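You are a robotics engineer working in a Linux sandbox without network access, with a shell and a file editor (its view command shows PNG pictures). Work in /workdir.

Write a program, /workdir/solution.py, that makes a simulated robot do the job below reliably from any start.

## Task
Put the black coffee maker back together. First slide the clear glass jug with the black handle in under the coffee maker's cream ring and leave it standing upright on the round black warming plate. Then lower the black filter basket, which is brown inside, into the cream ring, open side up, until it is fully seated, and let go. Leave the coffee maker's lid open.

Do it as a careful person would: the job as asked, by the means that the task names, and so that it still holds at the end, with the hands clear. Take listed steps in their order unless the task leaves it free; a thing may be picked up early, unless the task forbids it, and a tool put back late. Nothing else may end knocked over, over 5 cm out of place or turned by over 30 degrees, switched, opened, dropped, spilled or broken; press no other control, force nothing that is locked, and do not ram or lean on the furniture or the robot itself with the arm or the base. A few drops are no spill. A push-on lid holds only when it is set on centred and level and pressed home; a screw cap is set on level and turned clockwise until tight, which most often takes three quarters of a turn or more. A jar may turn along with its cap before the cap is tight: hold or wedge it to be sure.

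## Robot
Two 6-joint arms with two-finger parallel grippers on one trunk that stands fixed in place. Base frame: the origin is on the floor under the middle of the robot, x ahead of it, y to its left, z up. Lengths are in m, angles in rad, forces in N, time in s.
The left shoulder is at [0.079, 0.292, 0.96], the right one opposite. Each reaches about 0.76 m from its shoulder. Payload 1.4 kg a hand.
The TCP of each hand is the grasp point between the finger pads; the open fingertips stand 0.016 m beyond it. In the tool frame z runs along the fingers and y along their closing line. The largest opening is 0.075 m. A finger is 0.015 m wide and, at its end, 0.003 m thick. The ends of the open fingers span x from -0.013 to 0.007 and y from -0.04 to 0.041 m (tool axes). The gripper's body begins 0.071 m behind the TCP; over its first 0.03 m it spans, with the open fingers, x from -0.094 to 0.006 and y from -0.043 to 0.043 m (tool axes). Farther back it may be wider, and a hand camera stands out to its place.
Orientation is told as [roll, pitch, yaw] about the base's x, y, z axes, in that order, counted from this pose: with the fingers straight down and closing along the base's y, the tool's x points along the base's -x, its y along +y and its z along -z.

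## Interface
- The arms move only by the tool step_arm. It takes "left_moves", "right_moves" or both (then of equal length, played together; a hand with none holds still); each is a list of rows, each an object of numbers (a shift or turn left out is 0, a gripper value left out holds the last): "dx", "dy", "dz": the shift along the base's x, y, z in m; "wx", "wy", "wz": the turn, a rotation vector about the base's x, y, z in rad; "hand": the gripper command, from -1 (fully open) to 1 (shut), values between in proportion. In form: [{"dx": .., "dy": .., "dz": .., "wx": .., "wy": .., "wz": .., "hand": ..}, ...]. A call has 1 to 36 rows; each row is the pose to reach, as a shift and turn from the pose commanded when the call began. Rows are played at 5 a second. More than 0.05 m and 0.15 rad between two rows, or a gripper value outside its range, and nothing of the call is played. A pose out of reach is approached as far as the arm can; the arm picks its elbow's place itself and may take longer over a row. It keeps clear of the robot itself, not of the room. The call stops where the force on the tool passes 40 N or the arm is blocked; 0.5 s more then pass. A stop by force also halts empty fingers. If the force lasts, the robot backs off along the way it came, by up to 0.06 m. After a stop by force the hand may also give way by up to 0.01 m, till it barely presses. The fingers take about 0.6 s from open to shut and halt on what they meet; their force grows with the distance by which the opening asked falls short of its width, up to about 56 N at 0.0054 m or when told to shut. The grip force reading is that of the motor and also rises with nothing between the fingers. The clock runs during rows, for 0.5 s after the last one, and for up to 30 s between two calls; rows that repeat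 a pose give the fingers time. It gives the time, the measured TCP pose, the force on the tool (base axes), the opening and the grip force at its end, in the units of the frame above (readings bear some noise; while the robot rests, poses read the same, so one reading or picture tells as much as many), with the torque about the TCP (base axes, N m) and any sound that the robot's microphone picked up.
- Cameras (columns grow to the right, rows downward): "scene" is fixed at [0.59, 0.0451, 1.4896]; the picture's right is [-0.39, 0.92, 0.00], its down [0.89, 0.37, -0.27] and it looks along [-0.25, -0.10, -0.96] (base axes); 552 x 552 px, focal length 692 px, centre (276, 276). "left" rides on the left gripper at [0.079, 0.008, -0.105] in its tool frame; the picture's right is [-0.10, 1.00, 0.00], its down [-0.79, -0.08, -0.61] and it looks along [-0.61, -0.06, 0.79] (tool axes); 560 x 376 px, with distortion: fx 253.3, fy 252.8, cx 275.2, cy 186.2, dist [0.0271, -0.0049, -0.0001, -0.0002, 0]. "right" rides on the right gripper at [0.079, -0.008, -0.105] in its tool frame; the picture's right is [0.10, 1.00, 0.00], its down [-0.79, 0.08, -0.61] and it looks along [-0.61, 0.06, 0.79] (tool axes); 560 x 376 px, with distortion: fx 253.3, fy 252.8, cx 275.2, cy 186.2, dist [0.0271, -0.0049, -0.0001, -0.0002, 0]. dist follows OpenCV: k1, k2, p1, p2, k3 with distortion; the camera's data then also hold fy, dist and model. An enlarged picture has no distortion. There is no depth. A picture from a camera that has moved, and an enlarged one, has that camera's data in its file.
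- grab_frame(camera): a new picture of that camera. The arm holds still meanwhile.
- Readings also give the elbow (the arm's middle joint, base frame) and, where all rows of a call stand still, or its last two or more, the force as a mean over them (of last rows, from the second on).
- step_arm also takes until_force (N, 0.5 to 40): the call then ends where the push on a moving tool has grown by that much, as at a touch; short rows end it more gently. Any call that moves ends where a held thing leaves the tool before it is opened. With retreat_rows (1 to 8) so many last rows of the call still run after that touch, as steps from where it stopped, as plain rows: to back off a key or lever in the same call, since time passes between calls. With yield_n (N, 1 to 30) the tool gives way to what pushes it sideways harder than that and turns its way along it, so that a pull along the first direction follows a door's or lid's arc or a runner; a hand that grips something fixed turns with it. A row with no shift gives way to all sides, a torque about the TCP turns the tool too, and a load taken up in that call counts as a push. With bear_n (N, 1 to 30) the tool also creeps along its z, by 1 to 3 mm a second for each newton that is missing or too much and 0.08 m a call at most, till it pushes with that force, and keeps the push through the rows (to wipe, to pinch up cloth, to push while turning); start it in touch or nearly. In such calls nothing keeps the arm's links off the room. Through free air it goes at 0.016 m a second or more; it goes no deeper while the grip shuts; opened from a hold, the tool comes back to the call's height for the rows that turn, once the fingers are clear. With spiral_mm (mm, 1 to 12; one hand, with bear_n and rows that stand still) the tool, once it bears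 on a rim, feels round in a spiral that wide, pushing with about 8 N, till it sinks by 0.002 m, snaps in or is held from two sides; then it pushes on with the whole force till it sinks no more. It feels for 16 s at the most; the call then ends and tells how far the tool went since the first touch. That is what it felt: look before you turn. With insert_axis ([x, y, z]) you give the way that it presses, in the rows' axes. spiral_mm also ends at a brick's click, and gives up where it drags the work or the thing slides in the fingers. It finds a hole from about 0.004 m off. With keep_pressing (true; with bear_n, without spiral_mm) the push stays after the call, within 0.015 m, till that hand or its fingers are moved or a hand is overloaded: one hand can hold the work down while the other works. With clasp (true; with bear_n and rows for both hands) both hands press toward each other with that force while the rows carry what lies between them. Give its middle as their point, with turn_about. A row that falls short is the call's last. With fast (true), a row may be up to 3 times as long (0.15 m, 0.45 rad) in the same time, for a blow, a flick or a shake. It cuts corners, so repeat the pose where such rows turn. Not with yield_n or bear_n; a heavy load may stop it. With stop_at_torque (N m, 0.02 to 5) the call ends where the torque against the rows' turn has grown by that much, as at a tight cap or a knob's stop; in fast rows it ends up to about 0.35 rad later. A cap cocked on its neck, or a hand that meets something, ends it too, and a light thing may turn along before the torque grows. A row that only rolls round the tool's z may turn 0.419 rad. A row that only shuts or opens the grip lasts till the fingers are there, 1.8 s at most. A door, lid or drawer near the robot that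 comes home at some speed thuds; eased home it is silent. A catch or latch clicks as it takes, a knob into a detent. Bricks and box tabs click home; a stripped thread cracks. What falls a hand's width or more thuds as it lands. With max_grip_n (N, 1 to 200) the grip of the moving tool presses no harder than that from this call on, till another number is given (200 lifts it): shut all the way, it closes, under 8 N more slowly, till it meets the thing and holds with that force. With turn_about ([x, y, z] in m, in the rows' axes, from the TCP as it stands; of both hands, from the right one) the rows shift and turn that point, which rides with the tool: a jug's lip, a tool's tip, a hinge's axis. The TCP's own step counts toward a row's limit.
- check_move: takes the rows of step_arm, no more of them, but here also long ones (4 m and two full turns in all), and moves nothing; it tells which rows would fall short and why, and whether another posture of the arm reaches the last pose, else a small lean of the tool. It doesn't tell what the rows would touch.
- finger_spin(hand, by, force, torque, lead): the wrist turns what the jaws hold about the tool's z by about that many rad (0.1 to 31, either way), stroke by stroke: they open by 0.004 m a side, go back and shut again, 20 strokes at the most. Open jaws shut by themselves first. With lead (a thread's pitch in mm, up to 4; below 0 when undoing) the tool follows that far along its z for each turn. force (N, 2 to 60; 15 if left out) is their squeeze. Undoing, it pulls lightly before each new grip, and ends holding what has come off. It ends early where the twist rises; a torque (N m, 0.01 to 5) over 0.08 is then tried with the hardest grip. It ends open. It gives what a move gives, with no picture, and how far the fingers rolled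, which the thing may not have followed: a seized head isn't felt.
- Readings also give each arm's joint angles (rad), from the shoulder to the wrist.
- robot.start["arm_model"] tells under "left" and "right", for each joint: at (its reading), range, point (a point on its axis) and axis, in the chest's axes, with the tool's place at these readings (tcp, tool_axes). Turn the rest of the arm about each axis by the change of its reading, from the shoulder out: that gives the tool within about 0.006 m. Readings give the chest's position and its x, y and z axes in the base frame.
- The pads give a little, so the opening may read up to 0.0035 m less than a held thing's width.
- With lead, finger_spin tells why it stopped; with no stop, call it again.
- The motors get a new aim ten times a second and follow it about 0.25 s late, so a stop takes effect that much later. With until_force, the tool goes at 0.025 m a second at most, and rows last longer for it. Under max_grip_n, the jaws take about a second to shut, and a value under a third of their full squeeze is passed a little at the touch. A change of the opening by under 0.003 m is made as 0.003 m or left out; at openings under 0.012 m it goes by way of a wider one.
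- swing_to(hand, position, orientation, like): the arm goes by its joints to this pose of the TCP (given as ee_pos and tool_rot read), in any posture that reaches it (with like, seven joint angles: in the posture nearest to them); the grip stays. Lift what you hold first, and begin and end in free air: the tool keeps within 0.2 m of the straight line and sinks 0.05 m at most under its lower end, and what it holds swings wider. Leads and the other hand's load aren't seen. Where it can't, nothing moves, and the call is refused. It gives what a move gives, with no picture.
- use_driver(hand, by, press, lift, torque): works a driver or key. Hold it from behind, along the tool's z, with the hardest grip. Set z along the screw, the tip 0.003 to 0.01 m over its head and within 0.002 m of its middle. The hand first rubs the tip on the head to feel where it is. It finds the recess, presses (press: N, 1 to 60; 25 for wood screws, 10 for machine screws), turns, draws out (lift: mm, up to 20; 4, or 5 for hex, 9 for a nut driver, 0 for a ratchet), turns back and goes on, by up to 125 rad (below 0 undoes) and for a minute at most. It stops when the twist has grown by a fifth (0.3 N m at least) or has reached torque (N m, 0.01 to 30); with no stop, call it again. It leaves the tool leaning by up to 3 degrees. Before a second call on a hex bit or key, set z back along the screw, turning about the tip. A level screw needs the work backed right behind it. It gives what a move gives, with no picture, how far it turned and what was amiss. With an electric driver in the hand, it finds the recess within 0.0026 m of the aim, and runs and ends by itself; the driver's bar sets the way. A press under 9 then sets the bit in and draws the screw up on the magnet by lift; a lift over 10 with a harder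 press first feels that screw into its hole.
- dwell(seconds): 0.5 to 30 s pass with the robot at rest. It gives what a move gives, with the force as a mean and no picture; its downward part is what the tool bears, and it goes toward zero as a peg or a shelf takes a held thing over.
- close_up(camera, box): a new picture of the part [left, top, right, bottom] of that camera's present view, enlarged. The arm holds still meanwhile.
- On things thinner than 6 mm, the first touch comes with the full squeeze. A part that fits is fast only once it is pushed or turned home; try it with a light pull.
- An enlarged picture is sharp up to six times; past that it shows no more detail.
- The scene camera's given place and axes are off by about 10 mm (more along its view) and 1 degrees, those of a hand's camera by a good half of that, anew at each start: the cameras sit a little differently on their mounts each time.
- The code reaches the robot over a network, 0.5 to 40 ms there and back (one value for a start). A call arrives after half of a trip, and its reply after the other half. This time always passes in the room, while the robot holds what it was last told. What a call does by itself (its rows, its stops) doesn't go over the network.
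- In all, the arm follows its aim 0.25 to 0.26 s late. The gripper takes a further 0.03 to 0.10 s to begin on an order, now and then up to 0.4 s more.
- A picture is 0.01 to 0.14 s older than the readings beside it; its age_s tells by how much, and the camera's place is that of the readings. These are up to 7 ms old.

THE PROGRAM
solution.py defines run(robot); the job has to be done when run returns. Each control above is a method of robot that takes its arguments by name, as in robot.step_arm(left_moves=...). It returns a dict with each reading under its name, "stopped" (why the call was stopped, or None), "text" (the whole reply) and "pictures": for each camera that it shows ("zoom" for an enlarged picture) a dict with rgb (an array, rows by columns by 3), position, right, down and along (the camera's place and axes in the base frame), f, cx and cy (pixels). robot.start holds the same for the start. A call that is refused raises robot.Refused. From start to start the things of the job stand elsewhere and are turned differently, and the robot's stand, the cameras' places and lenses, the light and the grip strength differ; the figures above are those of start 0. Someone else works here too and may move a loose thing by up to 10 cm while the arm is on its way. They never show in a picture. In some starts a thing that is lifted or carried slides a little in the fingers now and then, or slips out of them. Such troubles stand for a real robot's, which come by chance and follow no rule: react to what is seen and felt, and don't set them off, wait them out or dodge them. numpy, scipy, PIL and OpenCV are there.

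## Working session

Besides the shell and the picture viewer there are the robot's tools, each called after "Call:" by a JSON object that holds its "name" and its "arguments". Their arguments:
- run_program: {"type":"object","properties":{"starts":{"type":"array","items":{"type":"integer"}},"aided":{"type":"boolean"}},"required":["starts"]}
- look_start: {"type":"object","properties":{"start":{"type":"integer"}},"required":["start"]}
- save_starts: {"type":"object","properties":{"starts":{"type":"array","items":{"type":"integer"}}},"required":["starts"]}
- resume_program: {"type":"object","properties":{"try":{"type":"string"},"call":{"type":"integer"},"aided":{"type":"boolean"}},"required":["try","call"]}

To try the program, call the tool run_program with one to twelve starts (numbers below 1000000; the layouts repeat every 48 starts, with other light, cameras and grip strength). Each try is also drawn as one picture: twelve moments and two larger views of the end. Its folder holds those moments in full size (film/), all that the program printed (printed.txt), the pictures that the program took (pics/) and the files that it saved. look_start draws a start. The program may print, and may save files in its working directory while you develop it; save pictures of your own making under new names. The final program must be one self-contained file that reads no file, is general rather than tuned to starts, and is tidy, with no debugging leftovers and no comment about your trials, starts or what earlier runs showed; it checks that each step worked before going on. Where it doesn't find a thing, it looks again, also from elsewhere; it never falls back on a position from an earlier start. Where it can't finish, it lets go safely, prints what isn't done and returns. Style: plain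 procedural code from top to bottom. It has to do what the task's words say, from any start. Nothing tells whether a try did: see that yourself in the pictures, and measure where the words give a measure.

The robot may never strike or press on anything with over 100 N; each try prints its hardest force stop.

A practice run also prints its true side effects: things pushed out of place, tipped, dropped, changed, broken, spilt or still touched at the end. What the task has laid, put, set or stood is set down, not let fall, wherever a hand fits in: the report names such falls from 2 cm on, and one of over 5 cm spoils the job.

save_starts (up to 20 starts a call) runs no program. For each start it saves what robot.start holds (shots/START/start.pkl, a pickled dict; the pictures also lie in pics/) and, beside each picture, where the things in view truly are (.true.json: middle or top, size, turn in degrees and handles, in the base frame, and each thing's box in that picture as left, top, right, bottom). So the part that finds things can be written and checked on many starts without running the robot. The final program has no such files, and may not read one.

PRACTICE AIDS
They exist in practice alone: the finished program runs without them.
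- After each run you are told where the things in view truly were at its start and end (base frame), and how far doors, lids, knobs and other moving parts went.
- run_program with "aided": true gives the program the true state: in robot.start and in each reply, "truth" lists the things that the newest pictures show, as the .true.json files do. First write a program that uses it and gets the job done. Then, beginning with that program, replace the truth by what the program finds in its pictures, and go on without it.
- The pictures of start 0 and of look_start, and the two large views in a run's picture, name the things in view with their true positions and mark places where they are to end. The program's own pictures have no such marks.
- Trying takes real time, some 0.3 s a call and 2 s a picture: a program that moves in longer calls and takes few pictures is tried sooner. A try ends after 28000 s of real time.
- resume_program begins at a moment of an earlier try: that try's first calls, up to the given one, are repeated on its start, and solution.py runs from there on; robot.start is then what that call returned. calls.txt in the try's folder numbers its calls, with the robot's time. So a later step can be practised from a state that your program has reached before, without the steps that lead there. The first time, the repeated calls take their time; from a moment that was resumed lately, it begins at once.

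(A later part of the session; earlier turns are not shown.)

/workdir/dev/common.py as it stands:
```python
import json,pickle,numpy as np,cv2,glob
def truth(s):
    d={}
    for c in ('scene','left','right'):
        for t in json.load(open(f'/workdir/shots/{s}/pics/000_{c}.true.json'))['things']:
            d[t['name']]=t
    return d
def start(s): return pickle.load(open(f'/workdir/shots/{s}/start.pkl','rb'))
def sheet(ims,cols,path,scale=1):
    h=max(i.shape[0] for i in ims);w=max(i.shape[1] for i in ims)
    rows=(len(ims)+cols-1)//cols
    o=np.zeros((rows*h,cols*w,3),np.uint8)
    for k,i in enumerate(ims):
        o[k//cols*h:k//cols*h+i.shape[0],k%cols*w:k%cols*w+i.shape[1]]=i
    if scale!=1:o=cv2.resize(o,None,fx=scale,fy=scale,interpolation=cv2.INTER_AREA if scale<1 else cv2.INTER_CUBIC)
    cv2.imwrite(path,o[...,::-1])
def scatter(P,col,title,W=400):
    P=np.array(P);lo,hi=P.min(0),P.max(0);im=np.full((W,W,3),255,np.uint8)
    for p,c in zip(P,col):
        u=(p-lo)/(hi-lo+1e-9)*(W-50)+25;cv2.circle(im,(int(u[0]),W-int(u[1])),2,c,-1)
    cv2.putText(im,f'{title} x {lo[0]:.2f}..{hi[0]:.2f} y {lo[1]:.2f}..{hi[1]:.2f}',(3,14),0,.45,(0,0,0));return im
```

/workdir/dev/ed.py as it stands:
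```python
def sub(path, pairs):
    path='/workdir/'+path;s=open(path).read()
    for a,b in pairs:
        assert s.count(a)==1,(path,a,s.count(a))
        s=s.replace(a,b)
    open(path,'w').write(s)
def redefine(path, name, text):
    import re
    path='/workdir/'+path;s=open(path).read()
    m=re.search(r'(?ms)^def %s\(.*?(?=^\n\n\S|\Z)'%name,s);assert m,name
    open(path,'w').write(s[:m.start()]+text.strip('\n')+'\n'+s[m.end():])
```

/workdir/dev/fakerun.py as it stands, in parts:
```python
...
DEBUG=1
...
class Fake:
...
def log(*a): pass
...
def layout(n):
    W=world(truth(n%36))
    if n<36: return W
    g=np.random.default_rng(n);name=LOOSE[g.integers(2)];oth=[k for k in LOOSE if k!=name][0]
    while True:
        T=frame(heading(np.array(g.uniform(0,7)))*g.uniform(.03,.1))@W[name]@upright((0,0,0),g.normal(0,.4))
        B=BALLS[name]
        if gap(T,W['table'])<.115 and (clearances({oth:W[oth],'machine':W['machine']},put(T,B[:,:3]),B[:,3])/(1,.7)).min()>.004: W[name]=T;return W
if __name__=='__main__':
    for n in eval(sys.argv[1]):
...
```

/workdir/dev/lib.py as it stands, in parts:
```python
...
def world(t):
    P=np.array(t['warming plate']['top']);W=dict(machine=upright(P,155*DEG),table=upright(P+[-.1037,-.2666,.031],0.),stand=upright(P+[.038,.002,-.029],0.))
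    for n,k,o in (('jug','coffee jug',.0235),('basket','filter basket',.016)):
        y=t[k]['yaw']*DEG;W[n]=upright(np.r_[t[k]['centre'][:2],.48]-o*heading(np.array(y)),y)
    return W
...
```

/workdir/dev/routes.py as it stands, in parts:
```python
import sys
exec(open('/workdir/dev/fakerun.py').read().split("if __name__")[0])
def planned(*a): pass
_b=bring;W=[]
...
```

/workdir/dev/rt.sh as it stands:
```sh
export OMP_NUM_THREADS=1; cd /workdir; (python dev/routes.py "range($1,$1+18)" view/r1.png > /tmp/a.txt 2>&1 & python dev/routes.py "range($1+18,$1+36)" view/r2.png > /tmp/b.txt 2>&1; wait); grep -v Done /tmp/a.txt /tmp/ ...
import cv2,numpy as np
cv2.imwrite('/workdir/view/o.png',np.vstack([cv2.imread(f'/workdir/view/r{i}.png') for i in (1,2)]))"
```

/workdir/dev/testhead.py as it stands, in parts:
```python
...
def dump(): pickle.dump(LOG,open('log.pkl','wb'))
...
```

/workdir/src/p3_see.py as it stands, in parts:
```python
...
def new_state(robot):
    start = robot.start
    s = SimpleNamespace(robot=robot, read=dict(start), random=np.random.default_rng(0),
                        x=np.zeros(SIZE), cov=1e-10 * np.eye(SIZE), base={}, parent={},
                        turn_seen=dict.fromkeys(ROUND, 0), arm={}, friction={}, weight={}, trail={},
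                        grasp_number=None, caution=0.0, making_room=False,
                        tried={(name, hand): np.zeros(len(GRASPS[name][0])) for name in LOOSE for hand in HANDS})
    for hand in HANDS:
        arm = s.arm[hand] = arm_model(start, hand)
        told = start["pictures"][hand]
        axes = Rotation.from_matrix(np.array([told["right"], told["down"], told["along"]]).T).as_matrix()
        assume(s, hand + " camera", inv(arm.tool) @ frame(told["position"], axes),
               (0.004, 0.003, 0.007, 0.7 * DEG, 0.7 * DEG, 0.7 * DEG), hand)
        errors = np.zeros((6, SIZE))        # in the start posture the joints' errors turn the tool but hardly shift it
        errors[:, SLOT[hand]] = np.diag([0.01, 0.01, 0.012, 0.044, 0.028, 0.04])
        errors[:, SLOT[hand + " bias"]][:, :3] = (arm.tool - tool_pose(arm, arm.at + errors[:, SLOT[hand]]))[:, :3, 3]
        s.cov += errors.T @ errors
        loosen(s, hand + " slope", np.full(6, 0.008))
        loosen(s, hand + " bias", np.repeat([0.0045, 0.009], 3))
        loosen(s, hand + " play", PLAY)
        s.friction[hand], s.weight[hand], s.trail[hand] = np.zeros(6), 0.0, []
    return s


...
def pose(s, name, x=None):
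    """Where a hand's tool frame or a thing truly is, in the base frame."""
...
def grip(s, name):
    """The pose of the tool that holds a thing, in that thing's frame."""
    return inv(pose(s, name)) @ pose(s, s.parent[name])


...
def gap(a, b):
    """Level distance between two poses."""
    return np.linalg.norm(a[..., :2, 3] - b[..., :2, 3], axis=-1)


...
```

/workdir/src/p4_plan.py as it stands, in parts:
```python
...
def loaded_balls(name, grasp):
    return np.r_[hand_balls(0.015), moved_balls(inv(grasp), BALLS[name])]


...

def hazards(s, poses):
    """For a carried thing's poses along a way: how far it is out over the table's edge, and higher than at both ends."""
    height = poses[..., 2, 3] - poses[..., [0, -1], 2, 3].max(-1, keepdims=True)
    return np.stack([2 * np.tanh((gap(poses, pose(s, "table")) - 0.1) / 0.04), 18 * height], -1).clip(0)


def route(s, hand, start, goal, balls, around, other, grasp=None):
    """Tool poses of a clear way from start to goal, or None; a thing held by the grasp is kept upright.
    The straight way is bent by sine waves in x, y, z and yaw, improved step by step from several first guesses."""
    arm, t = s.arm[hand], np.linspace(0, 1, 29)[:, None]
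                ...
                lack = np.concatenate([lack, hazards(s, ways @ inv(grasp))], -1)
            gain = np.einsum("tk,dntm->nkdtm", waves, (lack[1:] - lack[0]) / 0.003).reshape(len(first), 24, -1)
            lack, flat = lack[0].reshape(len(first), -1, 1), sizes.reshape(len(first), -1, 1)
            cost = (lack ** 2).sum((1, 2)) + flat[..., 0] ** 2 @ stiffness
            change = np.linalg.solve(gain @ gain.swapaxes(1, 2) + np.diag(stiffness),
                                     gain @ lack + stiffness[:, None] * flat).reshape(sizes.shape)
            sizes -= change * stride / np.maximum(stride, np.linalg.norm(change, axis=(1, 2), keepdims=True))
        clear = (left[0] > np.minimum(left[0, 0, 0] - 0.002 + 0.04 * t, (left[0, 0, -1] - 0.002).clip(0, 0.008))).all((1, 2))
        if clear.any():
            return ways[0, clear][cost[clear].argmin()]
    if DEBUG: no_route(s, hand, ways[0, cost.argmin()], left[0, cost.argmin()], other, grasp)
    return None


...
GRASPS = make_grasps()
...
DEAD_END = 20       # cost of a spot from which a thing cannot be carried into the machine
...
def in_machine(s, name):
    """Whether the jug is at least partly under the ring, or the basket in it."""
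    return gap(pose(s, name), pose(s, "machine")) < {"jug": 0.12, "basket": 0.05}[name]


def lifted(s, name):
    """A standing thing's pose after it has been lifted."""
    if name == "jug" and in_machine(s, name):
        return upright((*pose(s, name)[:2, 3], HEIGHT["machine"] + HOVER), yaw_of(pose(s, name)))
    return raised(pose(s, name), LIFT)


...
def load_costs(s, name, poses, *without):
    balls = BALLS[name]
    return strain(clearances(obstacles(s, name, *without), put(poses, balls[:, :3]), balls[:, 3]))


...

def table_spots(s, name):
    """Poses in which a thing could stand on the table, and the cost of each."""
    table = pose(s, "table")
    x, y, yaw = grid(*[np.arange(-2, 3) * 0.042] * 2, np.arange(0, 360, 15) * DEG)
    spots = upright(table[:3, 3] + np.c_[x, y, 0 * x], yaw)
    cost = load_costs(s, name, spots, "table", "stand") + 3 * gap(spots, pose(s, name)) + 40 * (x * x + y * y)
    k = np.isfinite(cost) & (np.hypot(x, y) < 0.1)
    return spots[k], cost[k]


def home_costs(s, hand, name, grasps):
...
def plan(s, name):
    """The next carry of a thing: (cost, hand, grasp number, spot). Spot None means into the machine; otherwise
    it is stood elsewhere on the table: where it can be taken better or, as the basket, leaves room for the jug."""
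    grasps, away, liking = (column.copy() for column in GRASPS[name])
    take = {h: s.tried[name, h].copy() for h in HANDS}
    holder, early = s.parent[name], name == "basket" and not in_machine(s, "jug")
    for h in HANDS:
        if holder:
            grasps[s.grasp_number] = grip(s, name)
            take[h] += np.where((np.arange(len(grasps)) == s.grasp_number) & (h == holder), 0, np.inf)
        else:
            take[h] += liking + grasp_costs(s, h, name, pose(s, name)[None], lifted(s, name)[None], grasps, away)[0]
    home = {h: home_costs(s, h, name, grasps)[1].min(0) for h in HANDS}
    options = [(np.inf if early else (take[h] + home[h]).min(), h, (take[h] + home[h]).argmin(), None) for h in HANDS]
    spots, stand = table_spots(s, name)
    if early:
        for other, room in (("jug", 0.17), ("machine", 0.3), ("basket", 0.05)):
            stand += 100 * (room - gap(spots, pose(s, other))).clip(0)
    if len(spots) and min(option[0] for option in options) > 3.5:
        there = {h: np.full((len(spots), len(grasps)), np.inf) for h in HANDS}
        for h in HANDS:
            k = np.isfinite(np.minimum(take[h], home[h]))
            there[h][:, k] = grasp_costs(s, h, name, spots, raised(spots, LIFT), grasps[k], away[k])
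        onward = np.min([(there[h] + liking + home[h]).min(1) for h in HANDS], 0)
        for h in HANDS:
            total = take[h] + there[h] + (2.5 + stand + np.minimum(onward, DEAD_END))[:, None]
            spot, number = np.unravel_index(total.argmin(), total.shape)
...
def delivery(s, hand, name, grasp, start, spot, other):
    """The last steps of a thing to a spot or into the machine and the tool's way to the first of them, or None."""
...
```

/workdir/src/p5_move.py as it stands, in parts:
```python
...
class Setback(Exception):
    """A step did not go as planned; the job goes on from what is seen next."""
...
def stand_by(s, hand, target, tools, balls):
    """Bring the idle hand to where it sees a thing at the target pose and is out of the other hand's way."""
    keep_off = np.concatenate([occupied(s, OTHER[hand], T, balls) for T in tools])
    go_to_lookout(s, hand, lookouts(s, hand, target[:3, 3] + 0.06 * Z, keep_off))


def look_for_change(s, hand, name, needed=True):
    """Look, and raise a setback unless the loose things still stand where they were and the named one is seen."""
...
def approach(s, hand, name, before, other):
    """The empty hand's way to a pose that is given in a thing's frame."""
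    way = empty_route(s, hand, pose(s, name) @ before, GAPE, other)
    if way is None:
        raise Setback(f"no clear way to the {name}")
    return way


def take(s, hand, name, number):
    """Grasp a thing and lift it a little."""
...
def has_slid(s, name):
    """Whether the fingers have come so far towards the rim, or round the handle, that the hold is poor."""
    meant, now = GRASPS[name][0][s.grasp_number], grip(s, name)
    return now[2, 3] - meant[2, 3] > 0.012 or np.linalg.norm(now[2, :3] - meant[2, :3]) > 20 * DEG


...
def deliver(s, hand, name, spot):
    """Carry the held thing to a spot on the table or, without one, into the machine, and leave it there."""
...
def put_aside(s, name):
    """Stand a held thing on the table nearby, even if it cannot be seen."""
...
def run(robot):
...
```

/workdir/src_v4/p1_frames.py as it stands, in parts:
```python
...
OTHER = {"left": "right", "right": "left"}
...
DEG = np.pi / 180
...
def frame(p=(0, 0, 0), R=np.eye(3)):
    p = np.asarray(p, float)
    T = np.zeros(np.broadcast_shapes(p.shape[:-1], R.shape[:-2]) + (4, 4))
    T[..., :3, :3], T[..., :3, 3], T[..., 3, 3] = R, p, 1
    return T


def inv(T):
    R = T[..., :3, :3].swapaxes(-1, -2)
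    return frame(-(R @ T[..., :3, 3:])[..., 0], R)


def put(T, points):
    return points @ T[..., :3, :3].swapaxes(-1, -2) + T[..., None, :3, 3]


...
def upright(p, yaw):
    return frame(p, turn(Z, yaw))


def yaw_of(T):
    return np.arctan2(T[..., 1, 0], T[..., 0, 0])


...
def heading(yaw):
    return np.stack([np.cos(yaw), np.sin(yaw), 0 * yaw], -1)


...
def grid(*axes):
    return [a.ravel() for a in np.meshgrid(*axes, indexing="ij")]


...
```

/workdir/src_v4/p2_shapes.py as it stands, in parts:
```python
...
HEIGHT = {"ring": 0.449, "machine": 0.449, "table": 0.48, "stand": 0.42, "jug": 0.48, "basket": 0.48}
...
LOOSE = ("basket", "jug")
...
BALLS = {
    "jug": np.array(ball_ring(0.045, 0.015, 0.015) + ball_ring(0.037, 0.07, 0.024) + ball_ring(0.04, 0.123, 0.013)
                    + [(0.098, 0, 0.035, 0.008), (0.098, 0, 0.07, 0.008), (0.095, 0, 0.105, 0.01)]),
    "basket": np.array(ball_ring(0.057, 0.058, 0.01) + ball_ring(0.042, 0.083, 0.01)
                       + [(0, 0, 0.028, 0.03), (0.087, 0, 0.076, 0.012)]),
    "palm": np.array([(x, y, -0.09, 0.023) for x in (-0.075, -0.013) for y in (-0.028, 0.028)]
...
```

```bash
cd /workdir; cat > /tmp/lay.py <<'E'
exec(open('/workdir/dev/lib.py').read())
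for n in range(36):
    W=world(truth(n));c=W['table'][:2,3]
    print(n,'jug',((W['jug'][:2,3]-c)*100).round(),round(yaw_of(W['jug'])/DEG),'basket',((W['basket'][:2,3]-c)*100).round(),round(yaw_of(W['basket'])/DEG),'table',c.round(3),'stand',((W['stand'][:2,3]-c)*100).round(), 'P',((W['machine'][:2,3]-c)*100).round())
E
python /tmp/lay.py; cat dev/lib.py
```

```text
0 jug [-1. -9.] -135 basket [6. 5.] 143 table [ 0.452 -0.099] stand [14. 27.] P [10. 27.]
1 jug [-1. -9.] -135 basket [4. 7.] 140 table [ 0.452 -0.099] stand [14. 27.] P [10. 27.]
2 jug [-1. -8.] -135 basket [-6.  7.] -138 table [ 0.487 -0.064] stand [14. 27.] P [10. 27.]
3 jug [  1. -14.] 42 basket [-6.  5.] 132 table [ 0.487 -0.064] stand [14. 27.] P [10. 27.]
4 jug [ 7. -7.] 41 basket [-4.  4.] 47 table [ 0.452 -0.099] stand [14. 27.] P [10. 27.]
5 jug [-7. -8.] -47 basket [4. 6.] 133 table [ 0.452 -0.099] stand [14. 27.] P [10. 27.]
6 jug [ 7. -8.] -119 basket [-4.  8.] -131 table [ 0.452 -0.17 ] stand [14. 27.] P [10. 27.]
7 jug [ 5. -9.] 41 basket [-2.  7.] 138 table [ 0.452 -0.099] stand [14. 27.] P [10. 27.]
8 jug [  2. -11.] 45 basket [1. 8.] -135 table [ 0.452 -0.099] stand [14. 27.] P [10. 27.]
9 jug [  1. -14.] 56 basket [-6.  2.] 52 table [ 0.452 -0.099] stand [14. 27.] P [10. 27.]
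10 jug [ 7. -8.] 30 basket [1. 8.] -135 table [ 0.452 -0.099] stand [14. 27.] P [10. 27.]
11 jug [ 6. -6.] -48 basket [1. 8.] -135 table [ 0.523 -0.099] stand [14. 27.] P [10. 27.]
12 jug [ 8. -6.] 35 basket [-4.  5.] 133 table [ 0.452 -0.099] stand [14. 27.] P [10. 27.]
13 jug [ -2. -13.] 138 basket [1. 8.] -135 table [ 0.452 -0.099] stand [14. 27.] P [10. 27.]
14 jug [  4. -11.] -142 basket [1. 8.] -135 table [ 0.523 -0.099] stand [14. 27.] P [10. 27.]
15 jug [  5. -10.] -122 basket [1. 8.] -135 table [ 0.452 -0.099] stand [14. 27.] P [10. 27.]
16 jug [  6. -10.] 51 basket [0. 9.] -142 table [ 0.452 -0.17 ] stand [14. 27.] P [10. 27.]
17 jug [-7. -8.] -49 basket [1. 8.] -135 table [ 0.523 -0.099] stand [14. 27.] P [10. 27.]
18 jug [-1. -8.] -135 basket [4. 6.] 134 table [ 0.487 -0.135] stand [14. 27.] P [10. 27.]
19 jug [ 7. -8.] -126 basket [2. 8.] -135 table [ 0.487 -0.064] stand [14. 27.] P [10. 27.]
20 jug [-8. -4.] -117 basket [4. 7.] 138 table [ 0.487 -0.064] stand [14. 27.] P [10. 27.]
21 jug [ 7. -7.] -134 basket [0. 7.] 136 table [ 0.452 -0.099] stand [14. 27.] P [10. 27.]
22 jug [-5. -7.] 132 basket [4. 8.] -46 table [ 0.417 -0.135] stand [14. 27.] P [10. 27.]
23 jug [  4. -10.] 47 basket [1. 8.] -135 table [ 0.452 -0.099] stand [14. 27.] P [10. 27.]
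24 jug [10. -5.] 55 basket [-7.  7.] -43 table [ 0.417 -0.135] stand [14. 27.] P [10. 27.]
25 jug [-1. -8.] -135 basket [-6.  7.] -136 table [ 0.487 -0.064] stand [14. 27.] P [10. 27.]
26 jug [ -5. -10.] 138 basket [2. 5.] 137 table [ 0.417 -0.135] stand [14. 27.] P [10. 27.]
27 jug [-1. -8.] -135 basket [9. 2.] 139 table [ 0.487 -0.064] stand [14. 27.] P [10. 27.]
28 jug [  2. -13.] 55 basket [1. 8.] -135 table [ 0.452 -0.099] stand [14. 27.] P [10. 27.]
29 jug [-8. -2.] -169 basket [6. 6.] 133 table [ 0.452 -0.099] stand [14. 27.] P [10. 27.]
30 jug [ 6. -9.] -129 basket [2. 8.] -135 table [ 0.487 -0.064] stand [14. 27.] P [10. 27.]
31 jug [-1. -9.] -135 basket [-5.  9.] -133 table [ 0.452 -0.099] stand [14. 27.] P [10. 27.]
32 jug [  5. -11.] -143 basket [1. 8.] -135 table [ 0.417 -0.135] stand [14. 27.] P [10. 27.]
33 jug [ -3. -10.] -55 basket [9. 2.] 137 table [ 0.417 -0.135] stand [14. 27.] P [10. 27.]
34 jug [ 7. -8.] 37 basket [1. 8.] -135 table [ 0.452 -0.099] stand [14. 27.] P [10. 27.]
35 jug [ 4. -9.] 45 basket [1. 8.] -135 table [ 0.452 -0.17 ] stand [14. 27.] P [10. 27.]
import sys,glob,time
sys.path.insert(0,'/workdir/dev')
from common import *
for f in sorted(glob.glob('/workdir/src/p[0-9]_*.py')): exec(compile(open(f).read(),f,'exec'))
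def world(t):
    P=np.array(t['warming plate']['top']);W=dict(machine=upright(P,155*DEG),table=upright(P+[-.1037,-.2666,.031],0.),stand=upright(P+[.038,.002,-.029],0.))
    for n,k,o in (('jug','coffee jug',.0235),('basket','filter basket',.016)):
        y=t[k]['yaw']*DEG;W[n]=upright(np.r_[t[k]['centre'][:2],.48]-o*heading(np.array(y)),y)
    return W
def overlay(s,view,scale=1,names=None):
    im=(255*(np.clip(np.exp(view.level)-60,0,255)/255.)**.7).astype(np.uint8);im=cv2.resize(im,None,fx=scale,fy=scale,interpolation=cv2.INTER_CUBIC)
    pts,n,sg=expected_edges(s,view,names or things(s)+[view.hand])
    uv=np.concatenate([project(view,put(from_camera(s,view,k),p)) for k,p in pts])
    for (x,y),g in zip((uv+.5)*scale-.5,sg): cv2.circle(im,(int(x*16),int(y*16)),10,(255,0,0) if g else (0,80,255),-1,cv2.LINE_AA,4)
    return im
def fake(n): return new_state(SimpleNamespace(start=start(n)))
def err(s,W,n):
    T=pose(s,n);return np.r_[(T[:3,3]-W[n][:3,3])*1e3,wrap(yaw_of(T)-yaw_of(W[n]))/DEG].round(0).astype(int)

DEBUG=0
def show(r): return '-' if r is None else f'{r.share:.2f}/{r.surplus:.0f}/{r.turn:.0f}'
import copy
def load(run):
    d=sorted(glob.glob(f'/workdir/runs/{run}'))[0];return pickle.load(open(d+'/log.pkl','rb'))
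def restore(rec):
    s=SimpleNamespace(**copy.deepcopy(rec['state']));s.robot=None
    p=dict(rec['picture']);p['rgb']=cv2.imdecode(p['rgb'],1)
    return s,p
def record(*a): pass
def report(s,view,fixed): print(view.hand,'F',show(fixed),'b',show(s.shown['basket']),'j',show(s.shown['jug']))
def replay(run,idx,cols=3,out='/workdir/view/o.png',scale=1,after=True):
    REC,M=load(run);ims=[]
    for i in idx:
        s,p=restore(REC[i]);h=REC[i]['hand']
        if after: digest(s,h,p)
        im=overlay(s,prepare(h,p),scale);cv2.putText(im,f'L{i}',(5,20),0,.7,(255,255,0),2);ims.append(im)
    sheet(ims,cols,out)
```

```bash
cd /workdir; cp -r src src_v5; cat > /tmp/e.py <<'E'
exec(open('/workdir/dev/ed.py').read())
redefine('src/p4_plan.py','table_spots','''
def table_spots(s, name):
    """Poses in which a thing could stand on the table, and the cost of each."""
    rings = [(0, 1), (0.045, 6), (0.09, 12)] + [(0.118, 20)] * (name == "basket")
    places = np.concatenate([r * heading(np.arange(n) * 2 * np.pi / n) for r, n in rings])
    k, yaw = grid(np.arange(len(places)), np.arange(0, 360, 15) * DEG)
    spots = upright(pose(s, "table")[:3, 3] + places[k], yaw)
    cost = load_costs(s, name, spots, "table", "stand") + 3 * gap(spots, pose(s, name)) + 40 * (places[k] ** 2).sum(1)
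    return spots[np.isfinite(cost)], cost[np.isfinite(cost)]
''')
sub('src/p4_plan.py',[('''        for other, room in (("jug", 0.17), ("machine", 0.3), ("basket", 0.05)):
            stand += 100 * (room - gap(spots, pose(s, other))).clip(0)
''','''        stand += 80 * (spots[:, 0, 3].max(initial=0) - spots[:, 0, 3])
        for other, room in (("jug", 0.16), ("basket", 0.03)):
            stand += 100 * (room - gap(spots, pose(s, other))).clip(0)
'''),
('''    it is stood elsewhere on the table: where it can be taken better or, as the basket, leaves room for the jug."""''',
'''    it is stood elsewhere on the table: where it can be taken better or, as the basket, at the back."""''')])
redefine('src/p5_move.py','carry','''
def rehearse(s, name):
    """Plan a thing's next carry and its ways. Its fields are those of plan, and `tools`: the poses passed through."""
    cost, hand, number, spot = plan(s, name)
    if DEBUG: planned(s, name, cost, hand, number, spot)
    if not np.isfinite(cost):
        return None
    s.tried[name, hand][number] += 0.6
    if s.parent[name]:
        grasp, start, way_there = grip(s, name), pose(s, name), []
    else:
        grasp, start = GRASPS[name][0][number], lifted(s, name)
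        way_there = approach(s, hand, name, frame(GRASPS[name][1][number]) @ grasp, None)[::3]
    found = delivery(s, hand, name, grasp, start, spot, None)
    if found is None:
        raise Setback(f"no clear way for the {name}")
    steps, way = found
    return SimpleNamespace(name=name, cost=cost, hand=hand, number=number, spot=spot, grasp=grasp, start=start,
                           tools=[*way_there, *way[::3], *(steps @ grasp)], poses=way @ inv(grasp))


def carry(s, name):
    """Carry a thing one stage further: to a better spot on the table, or into the machine."""
    move = rehearse(s, name)
    if name == "jug" and not s.parent[name] and not any(in_machine(s, n) for n in LOOSE):
        blocked = move is None or move.cost > DEAD_END
        hindered = not blocked and move.spot is None and s.asides < 2 and detour(s, move.poses)
        s.making_room = (blocked or hindered) and not s.making_room
        if s.making_room:
            s.asides += 1
            if move:
                s.tried[name, move.hand][move.number] -= 0.6
            name, move = "basket", rehearse(s, "basket")
    if move is None:
        if s.parent[name]:
            return put_aside(s, name)
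        raise Setback(f"there is no way to carry the {name}")
    hand = move.hand
    stand_by(s, OTHER[hand], move.start, move.tools, loaded_balls(name, move.grasp))
    if not s.parent[name]:
        look_for_change(s, OTHER[hand], name, False)
        take(s, hand, name, move.number)
    if has_slid(s, name) and not in_machine(s, name):
        return put_aside(s, name)
    return deliver(s, hand, name, move.spot)
''')
sub('src/p5_move.py',[('def rehearse(s, name):','''def detour(s, poses):
    """Whether a way leads high above the table or along its edge."""
    out = gap(poses, pose(s, "table"))
    steps = np.linalg.norm(np.diff(poses[:, :2, 3], axis=0), axis=1)
    skirting = (steps - abs(np.diff(out)))[out[1:] > 0.12].sum()
    if DEBUG: log(f"way height {poses[:, 2, 3].max() - HEIGHT['table']:.3f} skirting {skirting:.3f}")
    return poses[:, 2, 3].max() > HEIGHT["table"] + 0.06 or skirting > 0.05


def rehearse(s, name):''')])
sub('src/p3_see.py',[('making_room=False,','making_room=False, asides=0,')])
E
python /tmp/e.py; sed -i 's/^def planned(\*a): pass/def log(*a): print(*a,end=" | ")/' dev/routes.py; time bash dev/rt.sh 0; cat /tmp/a.txt | head -20
```

```text
0 0/7cm h3 r10 16/36cm h13 r26
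1 0/6cm h3 r10 14/35cm h13 r26
2 0/6cm h3 r9 15/37cm h13 r26
3 2/10cm h10 r14 16/37cm h13 r26
4 0/9cm h3 r11 15/30cm h5 r26
5 0/6cm h10 r11 16/36cm h13 r26
6 0/5cm h3 r11 31/51cm h14 r38
7 0/5cm h10 r11 14/37cm h13 r26
8 0/6cm h9 r11 15/36cm h13 r26
9 2/13cm h3 r14 0/10cm h4 r10 26/45cm h14 r34
10 0/6cm h9 r11 14/37cm h13 r26
11 0/9cm h3 r10 18/37cm h7 r26
12 0/7cm h11 r10 14/37cm h13 r26
13 16/40cm h13 r26
14 0/6cm h3 r11 18/37cm h7 r26
15 0/4cm h3 r11 14/37cm h13 r26
16 0/6cm h9 r11 31/51cm h14 r38
17 0/7cm h3 r11 17/37cm h8 r26
18 0/9cm h3 r10 16/34cm h14 r26
19 0/3cm h3 r10 16/37cm h13 r26
20 0/8cm h3 r9 16/33cm h13 r26
21 0/8cm h5 r10 14/35cm h13 r26
22 0/1cm h3 r9 15/34cm h5 r26
23 0/10cm h8 r11 14/37cm h13 r26
24 0/4cm h3 r11 0/17cm h3 r11 15/34cm h5 r26
25 0/6cm h3 r9 16/37cm h13 r26
26 0/6cm h3 r11 15/34cm h5 r26
27 16/37cm h4 r26
28 1/9cm h9 r13 15/36cm h13 r26
29 0/7cm h3 r9 15/36cm h5 r26
30 0/3cm h3 r11 16/37cm h13 r26
31 0/6cm h3 r10 14/35cm h13 r26
32 0/5cm h3 r12 16/37cm h12 r26
33 0/4cm h10 r11 17/34cm h4 r26
34 0/6cm h9 r10 14/37cm h13 r26
35 0/4cm h9 r10 27/47cm h13 r37
[j 3.8 r az0 p64 -> [-5 -8] 120] [j 0.9 l az0 p30 ] way height 0.136 skirting 0.001 | [b 4.9 r az-60 p48 -> [11  4] 150] [j 0.7 l az0 p30 ] way height 0.134 skirting 0.000 | [b 0.8 l az60 p48 ] Done.
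0 ['0/7cm h3 r10', '16/36cm h13 r26']
[j 3.9 r az0 p52 -> [ 0 -9] 135] [j 1.0 l az0 p20 ] way height 0.032 skirting 0.096 | [b 4.9 r az-60 p62 -> [11  4] 180] [j 0.8 l az0 p30 ] way height 0.133 skirting 0.001 | [b 0.9 l az-90 p48 ] Done.
1 ['0/6cm h3 r10', '14/35cm h13 r26']
[j 3.5 r az0 p40 -> [ 5 -8] 180] [j 0.5 l az0 p25 ] way height 0.137 skirting 0.002 | [b 6.7 l az-90 p48 -> [10  7] -165] [j 0.4 l az0 p25 ] way height 0.126 skirting 0.001 | [b 1.3 l az60 p48 ] Done.
2 ['0/6cm h3 r9', '15/37cm h13 r26']
[j 4.5 r az150 p60 -> [ 5 -8] 180] [j 0.5 l az0 p25 ] way height 0.080 skirting 0.087 | [b 6.7 l az-90 p48 -> [10  7] -165] [j 0.4 l az0 p25 ] way height 0.127 skirting 0.001 | [b 1.3 l az60 p48 ] Done.
3 ['2/10cm h10 r14', '16/37cm h13 r26']
[j 6.8 r az150 p60 -> [9 0] 120] [j 1.7 l az0 p30 ] way height 0.135 skirting 0.003 | [b 7.3 r az60 p62 -> [ -4 -11] 105] [j 0.7 l az0 p30 ] way height 0.048 skirting 0.003 | [b 0.9 l az90 p48 ] Done.
4 ['0/9cm h3 r11', '15/30cm h5 r26']
[j 5.1 r az60 p60 -> [-5 -8] 105] [j 1.2 l az0 p20 ] way height 0.035 skirting 0.078 | [b 5.0 r az-60 p48 -> [11  4] 150] [j 0.7 l az0 p30 ] way height 0.134 skirting 0.000 | [b 0.8 l az60 p48 ] Done.
5 ['0/6cm h10 r11', '16/36cm h13 r26']
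[j 4.6 r az0 p64 -> [ 4 -8] 150] [j 1.6 l az0 p30 ] way height 0.138 skirting 0.033 | [b 6.8 r az-60 p62 -> [10  7] 180] [j 0.9 l az0 p25 ] way height 0.136 skirting 0.030 | [b 0.8 r az120 p48 ] Done.
6 ['0/5cm h3 r11', '31/51cm h14 r38']
[j 5.2 r az150 p60 -> [ 4 -8] 165] [j 1.3 l az0 p30 ] way height 0.141 skirting 0.011 | [b 6.2 r az-60 p62 -> [10  7] -165] [j 0.7 l az0 p30 ] way height 0.130 skirting 0.000 | [b 0.8 l az-90 p48 ] Done.
7 ['0/5cm h10 r11', '14/37cm h13 r26']
[j 5.1 r az60 p72 -> [ 0 -9] 150] [j 1.2 l az0 p30 ] way height 0.139 skirting 0.015 | [b 5.1 r az-90 p62 -> [11  4] -165] [j 0.8 l az0 p30 ] way height 0.131 skirting 0.000 | [b 0.9 l az-120 p48 ] Done.
8 ['0/6cm h9 r11', '15/36cm h13 r26']
[j 5.3 r az90 p60 -> [ 8 -5] 105] [j 1.0 l az0 p30 ] way height 0.132 skirting 0.008 | [b 4.6 l az60 p62 -> [ 0 12] 75] [j 4.4 l az0 p52 -> [ 8 -5] 165] [j 1.3 l az0 p20 ] way height 0.136 skirting 0.032 | [b 6.3 l az120 p62 -> [ 4 11] 90] [j 1.4 l az0 p20 ] [b 0.5 l az90 p76 ] Done.
9 ['2/13cm h3 r14', '0/10cm h4 r10', '26/45cm h14 r34']
real	6m39.861s
user	12m51.460s
sys	0m4.556s
```

```bash
cd /workdir; cat > /tmp/d.py <<'E'
import sys
src=open('/workdir/dev/fakerun.py').read().split("if __name__")[0]
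exec(src)
code=open('/workdir/src/p4_plan.py').read()
import re
m=re.search(r'(?ms)^def route\(.*?(?=^\n\n\S)',code).group(0)
m=m.replace("        if clear.any():","        if grasp is not None: LAST.append((ways[0]@inv(grasp),left[0],cost,clear,lack.reshape(len(first),29,-1)))\n        if clear.any():")
LAST=[];exec(m)
np.set_printoptions(linewidth=250,suppress=True)
n=int(sys.argv[1]);WORLD=layout(n);r=Fake(n%36)
import pickle
run(r)
pickle.dump(LAST,open('/tmp/last.pkl','wb'))
c=WORLD['table'][:3,3]
for i in eval(sys.argv[2]):
  W,left,cost,clear,lack=LAST[i]
  print('route',i,'of',len(LAST))
  for k in range(len(W)):
    print('cost',cost[k].round(1),clear[k],(lack[k]**2).sum(0).round(1))
    print(((W[k,::2,:3,3]-c)*100).round().astype(int).T);print((yaw_of(W[k,::2])/DEG).round().astype(int));print((left[k,::2]*1000).clip(None,99).round().astype(int).T)
E
python /tmp/d.py 0 "[-3]"
```

```text
[j 3.8 r az0 p64 -> [-5 -8] 120] [j 0.9 l az0 p30 ] [b 4.9 r az-60 p48 -> [11  4] 150] [j 0.7 l az0 p30 ] [b 0.8 l az60 p48 ] Done.
route -3 of 9
cost 116.3 False [ 0.   4.4  1.6 42.3  0.  48.8  0.9]
[[-5 -4 -5 -5 -6 -6 -3  0  0 -1 -3 -3 -4 -4 -6]
 [-8 -7 -6 -4 -4 -3  2 10 16 17 15 16 20 24 25]
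 [ 2  3  3  3  3  3  3  4  3  3  3  3  3  1 -2]]
[ 120  121  125  128  129  131  143  164 -174 -161 -157 -154 -151 -148 -150]
[[61 58 49 40 36 35 28 37 89 85 79 79 76 76 78]
 [41 39 47 44 28 27 21 12 17 29 26 26 39 38 14]
 [20 30 33 29 26 28 33 36 18 26 29 31 27 23 33]
 [49 46 41 41 46 38 12  1 14 23 19 25 46 71 87]
 [99 99 99 99 99 99 99 99 99 99 99 99 99 99 99]]
cost 96.5 True [ 0.   1.1  0.5  1.1  0.  15.2 64.8]
[[-5 -4 -3 -2 -1  0  0  1  1  0 -1 -1 -2 -4 -6]
 [-8 -7 -6 -6 -5 -3 -2  0  3  5  7  9 12 18 25]
 [ 2  4  6  8 10 12 13 13 13 13 13 12 10  5 -2]]
[ 120  126  133  140  147  154  162  170  178 -175 -169 -163 -157 -153 -150]
[[61 61 66 76 89 99 99 99 99 96 87 81 79 78 78]
 [41 34 30 33 35 29 27 30 31 28 29 35 35 24 14]
 [20 39 60 81 99 99 99 99 99 99 93 80 60 33 33]
 [49 42 34 32 29 28 28 29 29 29 30 29 17 33 87]
 [99 99 99 99 99 99 99 99 99 99 99 99 99 99 99]]
cost 126.6 False [ 0.1  6.   1.9 49.   0.  54.3  0.9]
[[-5 -4 -4 -5 -6 -4 -1  0  0 -2 -3 -3 -4 -5 -6]
 [-8 -6 -5 -5 -4  0  7 14 17 17 16 18 21 24 25]
 [ 2  3  3  3  3  3  4  3  3  3  3  3  2  1 -2]]
[ 120  124  127  129  131  138  154  175 -167 -159 -157 -154 -149 -148 -150]
[[61 53 47 43 38 29 26 54 96 82 80 79 75 72 78]
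 [41 49 52 41 28 22 13 13 22 30 25 28 40 36 14]
 [20 31 33 28 26 30 35 34 15 27 29 30 24 25 33]
 [49 39 37 43 42 23  1  6 22 24 24 34 58 77 87]
 [99 99 99 99 99 99 99 99 99 99 99 99 99 99 99]]
```

```bash
cd /workdir; cat > /tmp/e.py <<'E'
exec(open('/workdir/dev/ed.py').read())
redefine('src/p4_plan.py','hazards','''
def hazards(s, poses):
    """For a carried thing's poses along a way: how far it strays from the table and the shortest way off that,
    and how much higher it is than at both ends. Values up to 1 are fair."""
    points = poses[..., :3, 3] - pose(s, "table")[:3, 3]
    flat, ends = points[..., :2], points.reshape(-1, 3)[[0, -1]]
    stray = np.min([np.linalg.norm(flat, axis=-1) - 0.1, *(off_line(flat, end[:2]) - 0.03 for end in ends)], 0)
    return np.stack([stray / 0.025, (points[..., 2] - ends[:, 2].max()) / 0.035], -1).clip(0)
''')
redefine('src/p4_plan.py','leeway','''
def off_line(points, end):
    """Distance from the line that joins the origin and this end."""
    return np.linalg.norm(points - (points @ end / (end @ end + 1e-12)).clip(0, 1)[..., None] * end, axis=-1)


def leeway(around, centres, radii):
    """How far balls are inside the space taken to be free: near the shoulders, and from there to the tables."""
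    flat = centres[..., :2]
    inside = [0.4 - np.linalg.norm(flat - (0.08, y), axis=-1) for y in (-0.29, 0.29)]
    inside += [0.25 - off_line(flat, T[:2, 3]) for name, T in around.items() if name in ("table", "machine", "ring")]
    return (np.max(inside, 0) - radii).min(-1)
''')
sub('src/p4_plan.py',[('''        stand += 80 * (spots[:, 0, 3].max(initial=0) - spots[:, 0, 3])
''','''        front = put(spots, BALLS[name][:, :3])[..., 0].min(1)
        stand += 100 * (front.max(initial=0) - front)
''')])
import re
p='/workdir/src/p5_move.py';t=open(p).read()
t=re.sub(r'(?ms)^def detour\(.*?(?=^def rehearse)','',t)
t=t.replace("and detour(s, move.poses)","and move.hazard > 1").replace("poses=way @ inv(grasp))","hazard=hazards(s, way @ inv(grasp)).max())")
t=t.replace("    steps, way = found\n    return Simple","    steps, way = found\n    if DEBUG: log('hazards', hazards(s, way @ inv(grasp)).max(0).round(1))\n    return Simple")
open(p,'w').write(t)
E
python /tmp/e.py; python /tmp/d.py 0 "[-3]";  python /tmp/d.py 8 "[0,-3]"
```

```text
[j 3.8 r az0 p64 -> [-5 -8] 120] [j 0.9 l az0 p30 ] [b 5.3 r az-60 p62 -> [11  4] -120] [j 0.7 l az0 p30 ] [b 1.1 l az-150 p48 ] Done.
route -3 of 9
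cost 32.6 True [2.1 5.9 8.3 6.4 0.  0.2 0.5]
[[-5 -5 -5 -4 -4 -5 -4 -2  0  0 -1 -2 -4 -5 -6]
 [-8 -7 -5 -4 -3 -2  2  7 13 16 17 18 22 24 25]
 [ 2  2  3  3  3  2  2  1  1  2  2  2  2  0 -2]]
[ 120  121  125  129  131  133  140  153  170 -175 -165 -157 -152 -150 -150]
[[61 53 46 40 37 31 20 13 33 86 89 81 79 78 78]
 [41 39 47 60 48 33 19 12 16 28 26 27 31 28 14]
 [20 24 28 30 28 23 17 12 13 19 24 25 18 25 33]
 [32 35 33 29 29 30 21 11 15 27 36 53 77 95 99]
 [99 99 99 99 99 99 99 99 99 99 99 99 99 99 99]]
cost 44.6 True [ 2.   5.3  2.5 12.4  0.   0.4 10.5]
[[-5 -4 -4 -5 -5 -4 -2  0  1  0 -1 -3 -4 -5 -6]
 [-8 -6 -4 -3 -2  1  6 12 15 16 17 19 22 25 25]
 [ 2  3  3  2  3  6  7  6  3  2  2  3  2  0 -2]]
[ 120  122  125  129  131  134  143  158  175 -171 -162 -156 -150 -148 -150]
[[61 53 43 35 30 26 18 14 43 99 86 80 78 77 78]
 [41 44 54 54 38 29 19 11 20 29 25 27 35 28 14]
 [20 32 28 22 35 61 73 47 25 16 25 25 21 25 33]
 [32 30 30 31 30 21 13  8 21 33 40 56 80 97 99]
 [99 99 99 99 99 99 99 99 99 99 99 99 99 99 99]]
cost 32.3 True [2.1 6.7 8.7 7.  0.  0.1 0.4]
[[-5 -4 -4 -5 -5 -4 -2  0  0  0 -2 -3 -4 -5 -6]
 [-8 -6 -5 -4 -2  2  7 12 15 16 17 19 22 24 25]
 [ 2  2  3  3  3  2  1  1  2  2  3  2  2  0 -2]]
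[ 120  123  127  130  133  140  152  167 -178 -167 -161 -155 -151 -149 -150]
[[61 50 45 41 34 21 13 30 78 94 84 80 78 78 78]
 [41 49 53 50 33 20 12 14 27 28 26 28 36 31 14]
 [20 24 28 30 26 18 12 13 19 23 25 23 20 25 33]
 [32 29 30 31 31 20 11 14 24 32 42 59 79 94 99]
 [99 99 99 99 99 99 99 99 99 99 99 99 99 99 99]]
[j 5.1 r az60 p72 -> [ 0 -9] 150] [j 1.2 l az0 p30 ] [b 5.4 r az-150 p62 -> [11  4] -90] [j 0.8 l az0 p30 ] [b 1.2 l az-60 p48 ] Done.
route 0 of 9
cost 1.4 True [0.  0.  0.7 0.  0.  0.  0.4]
[[  2   2   2   2   2   2   2   2   2   2   1   1   0   0   0]
 [-11 -12 -12 -12 -13 -13 -13 -13 -13 -13 -12 -11 -10 -10  -9]
 [  2   3   3   3   3   3   3   3   3   3   3   3   3   3   2]]
[ 45  52  60  67  75  82  90  97 105 113 120 128 136 143 150]
[[84 84 84 83 83 82 82 82 81 82 82 83 74 56 38]
 [99 99 99 99 99 99 99 99 99 99 99 99 99 99 99]
 [20 26 29 29 28 28 29 29 28 28 28 29 29 27 24]
 [51 46 42 37 33 31 30 30 32 31 29 28 29 33 35]
 [96 90 86 83 81 80 78 75 66 55 44 34 27 36 42]]
cost 1.5 True [0.  0.  0.9 0.  0.  0.  0.3]
[[  2   2   2   2   2   2   2   2   2   2   1   1   0   0   0]
 [-11 -12 -12 -12 -13 -13 -13 -13 -13 -13 -12 -11 -10 -10  -9]
 [  2   3   3   3   3   3   3   3   3   3   3   3   3   3   2]]
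[ 45  52  60  67  75  82  90  97 105 113 120 128 136 143 150]
[[84 84 84 83 83 82 82 81 81 82 82 83 74 56 38]
 [99 99 99 99 99 99 99 99 99 99 99 99 99 99 99]
 [20 26 29 29 27 27 28 28 27 27 27 28 28 27 24]
 [51 46 42 37 33 31 30 30 32 31 29 28 29 33 35]
 [96 90 86 83 81 80 78 75 66 55 44 34 27 36 42]]
cost 1.5 True [0.  0.  0.8 0.  0.  0.  0.3]
[[  2   2   2   2   2   2   2   2   2   2   1   1   0   0   0]
 [-11 -12 -12 -12 -13 -13 -13 -13 -13 -13 -12 -11 -10 -10  -9]
 [  2   3   3   3   3   3   3   3   3   3   3   3   3   3   2]]
[ 45  52  60  67  75  82  90  97 105 113 120 128 136 143 150]
[[84 84 84 83 83 82 82 82 81 82 82 83 74 56 38]
 [99 99 99 99 99 99 99 99 99 99 99 99 99 99 99]
 [20 26 29 29 27 27 28 28 28 27 27 28 28 27 24]
 [51 46 42 37 33 31 30 30 32 31 29 28 29 33 35]
 [96 90 86 83 81 80 78 75 66 55 44 34 27 36 42]]
route -3 of 9
cost 40.2 True [2.  6.9 9.1 8.8 0.  0.2 0.4]
[[ 0 -1 -2 -3 -4 -3 -1  0  0 -1 -2 -3 -4 -5 -6]
 [-9 -8 -7 -6 -3  2  8 13 15 16 17 20 22 24 25]
 [ 2  2  3  3  2  2  1  1  2  2  2  2  2  1 -2]]
[ 150  147  144  140  139  144  156  171 -175 -165 -159 -154 -150 -149 -150]
[[76 85 78 62 42 20 13 38 92 90 82 79 78 78 78]
 [39 38 36 33 25 17 11 16 29 29 26 28 36 32 14]
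 [20 24 28 29 24 15 11 15 21 24 25 24 22 26 33]
 [31 27 28 32 27 15  9 15 25 33 46 63 80 94 99]
 [99 99 99 99 99 99 99 99 99 99 99 99 99 99 99]]
cost 34.2 True [ 0.   9.2  1.   4.   0.   0.  11. ]
[[ 0  1  1  1  0 -2 -3 -3 -3 -3 -4 -5 -5 -5 -6]
 [-9 -9 -9 -9 -6 -1  5 10 13 16 18 21 23 24 25]
 [ 2  2  3  5  6  7  6  4  3  3  3  3  2  0 -2]]
[ 150  156  162  170 -179 -167 -158 -153 -152 -151 -149 -147 -147 -148 -150]
[[76 69 62 55 50 47 50 58 64 64 55 52 61 74 78]
 [39 31 28 22 15 12 12 21 32 34 32 33 38 31 14]
 [20 23 31 46 61 67 57 40 27 25 29 28 25 26 33]
 [31 29 27 23 16 13 16 25 33 46 63 78 89 96 99]
 [99 99 99 99 99 99 99 99 99 99 99 99 99 99 99]]
cost 40.8 True [1.7 8.6 8.5 8.4 0.  0.1 0.4]
[[ 0 -1 -2 -4 -4 -2  0  0 -1 -2 -4 -4 -5 -5 -6]
 [-9 -7 -6 -4  1  7 13 15 16 18 20 23 24 24 25]
 [ 2  3  3  2  2  1  1  2  3  3  2  2  1  0 -2]]
[ 150  148  145  141  143  153  168 -177 -166 -159 -153 -149 -147 -148 -150]
[[76 85 75 52 28 13 28 78 91 81 79 76 66 69 78]
 [39 33 26 22 16 12 14 25 24 22 24 30 34 25 14]
 [20 26 28 24 17 12 13 19 25 27 25 25 27 27 33]
 [31 27 29 29 19 10 15 25 34 48 67 84 93 98 99]
 [99 99 99 99 99 99 99 99 99 99 99 99 99 99 99]]
```

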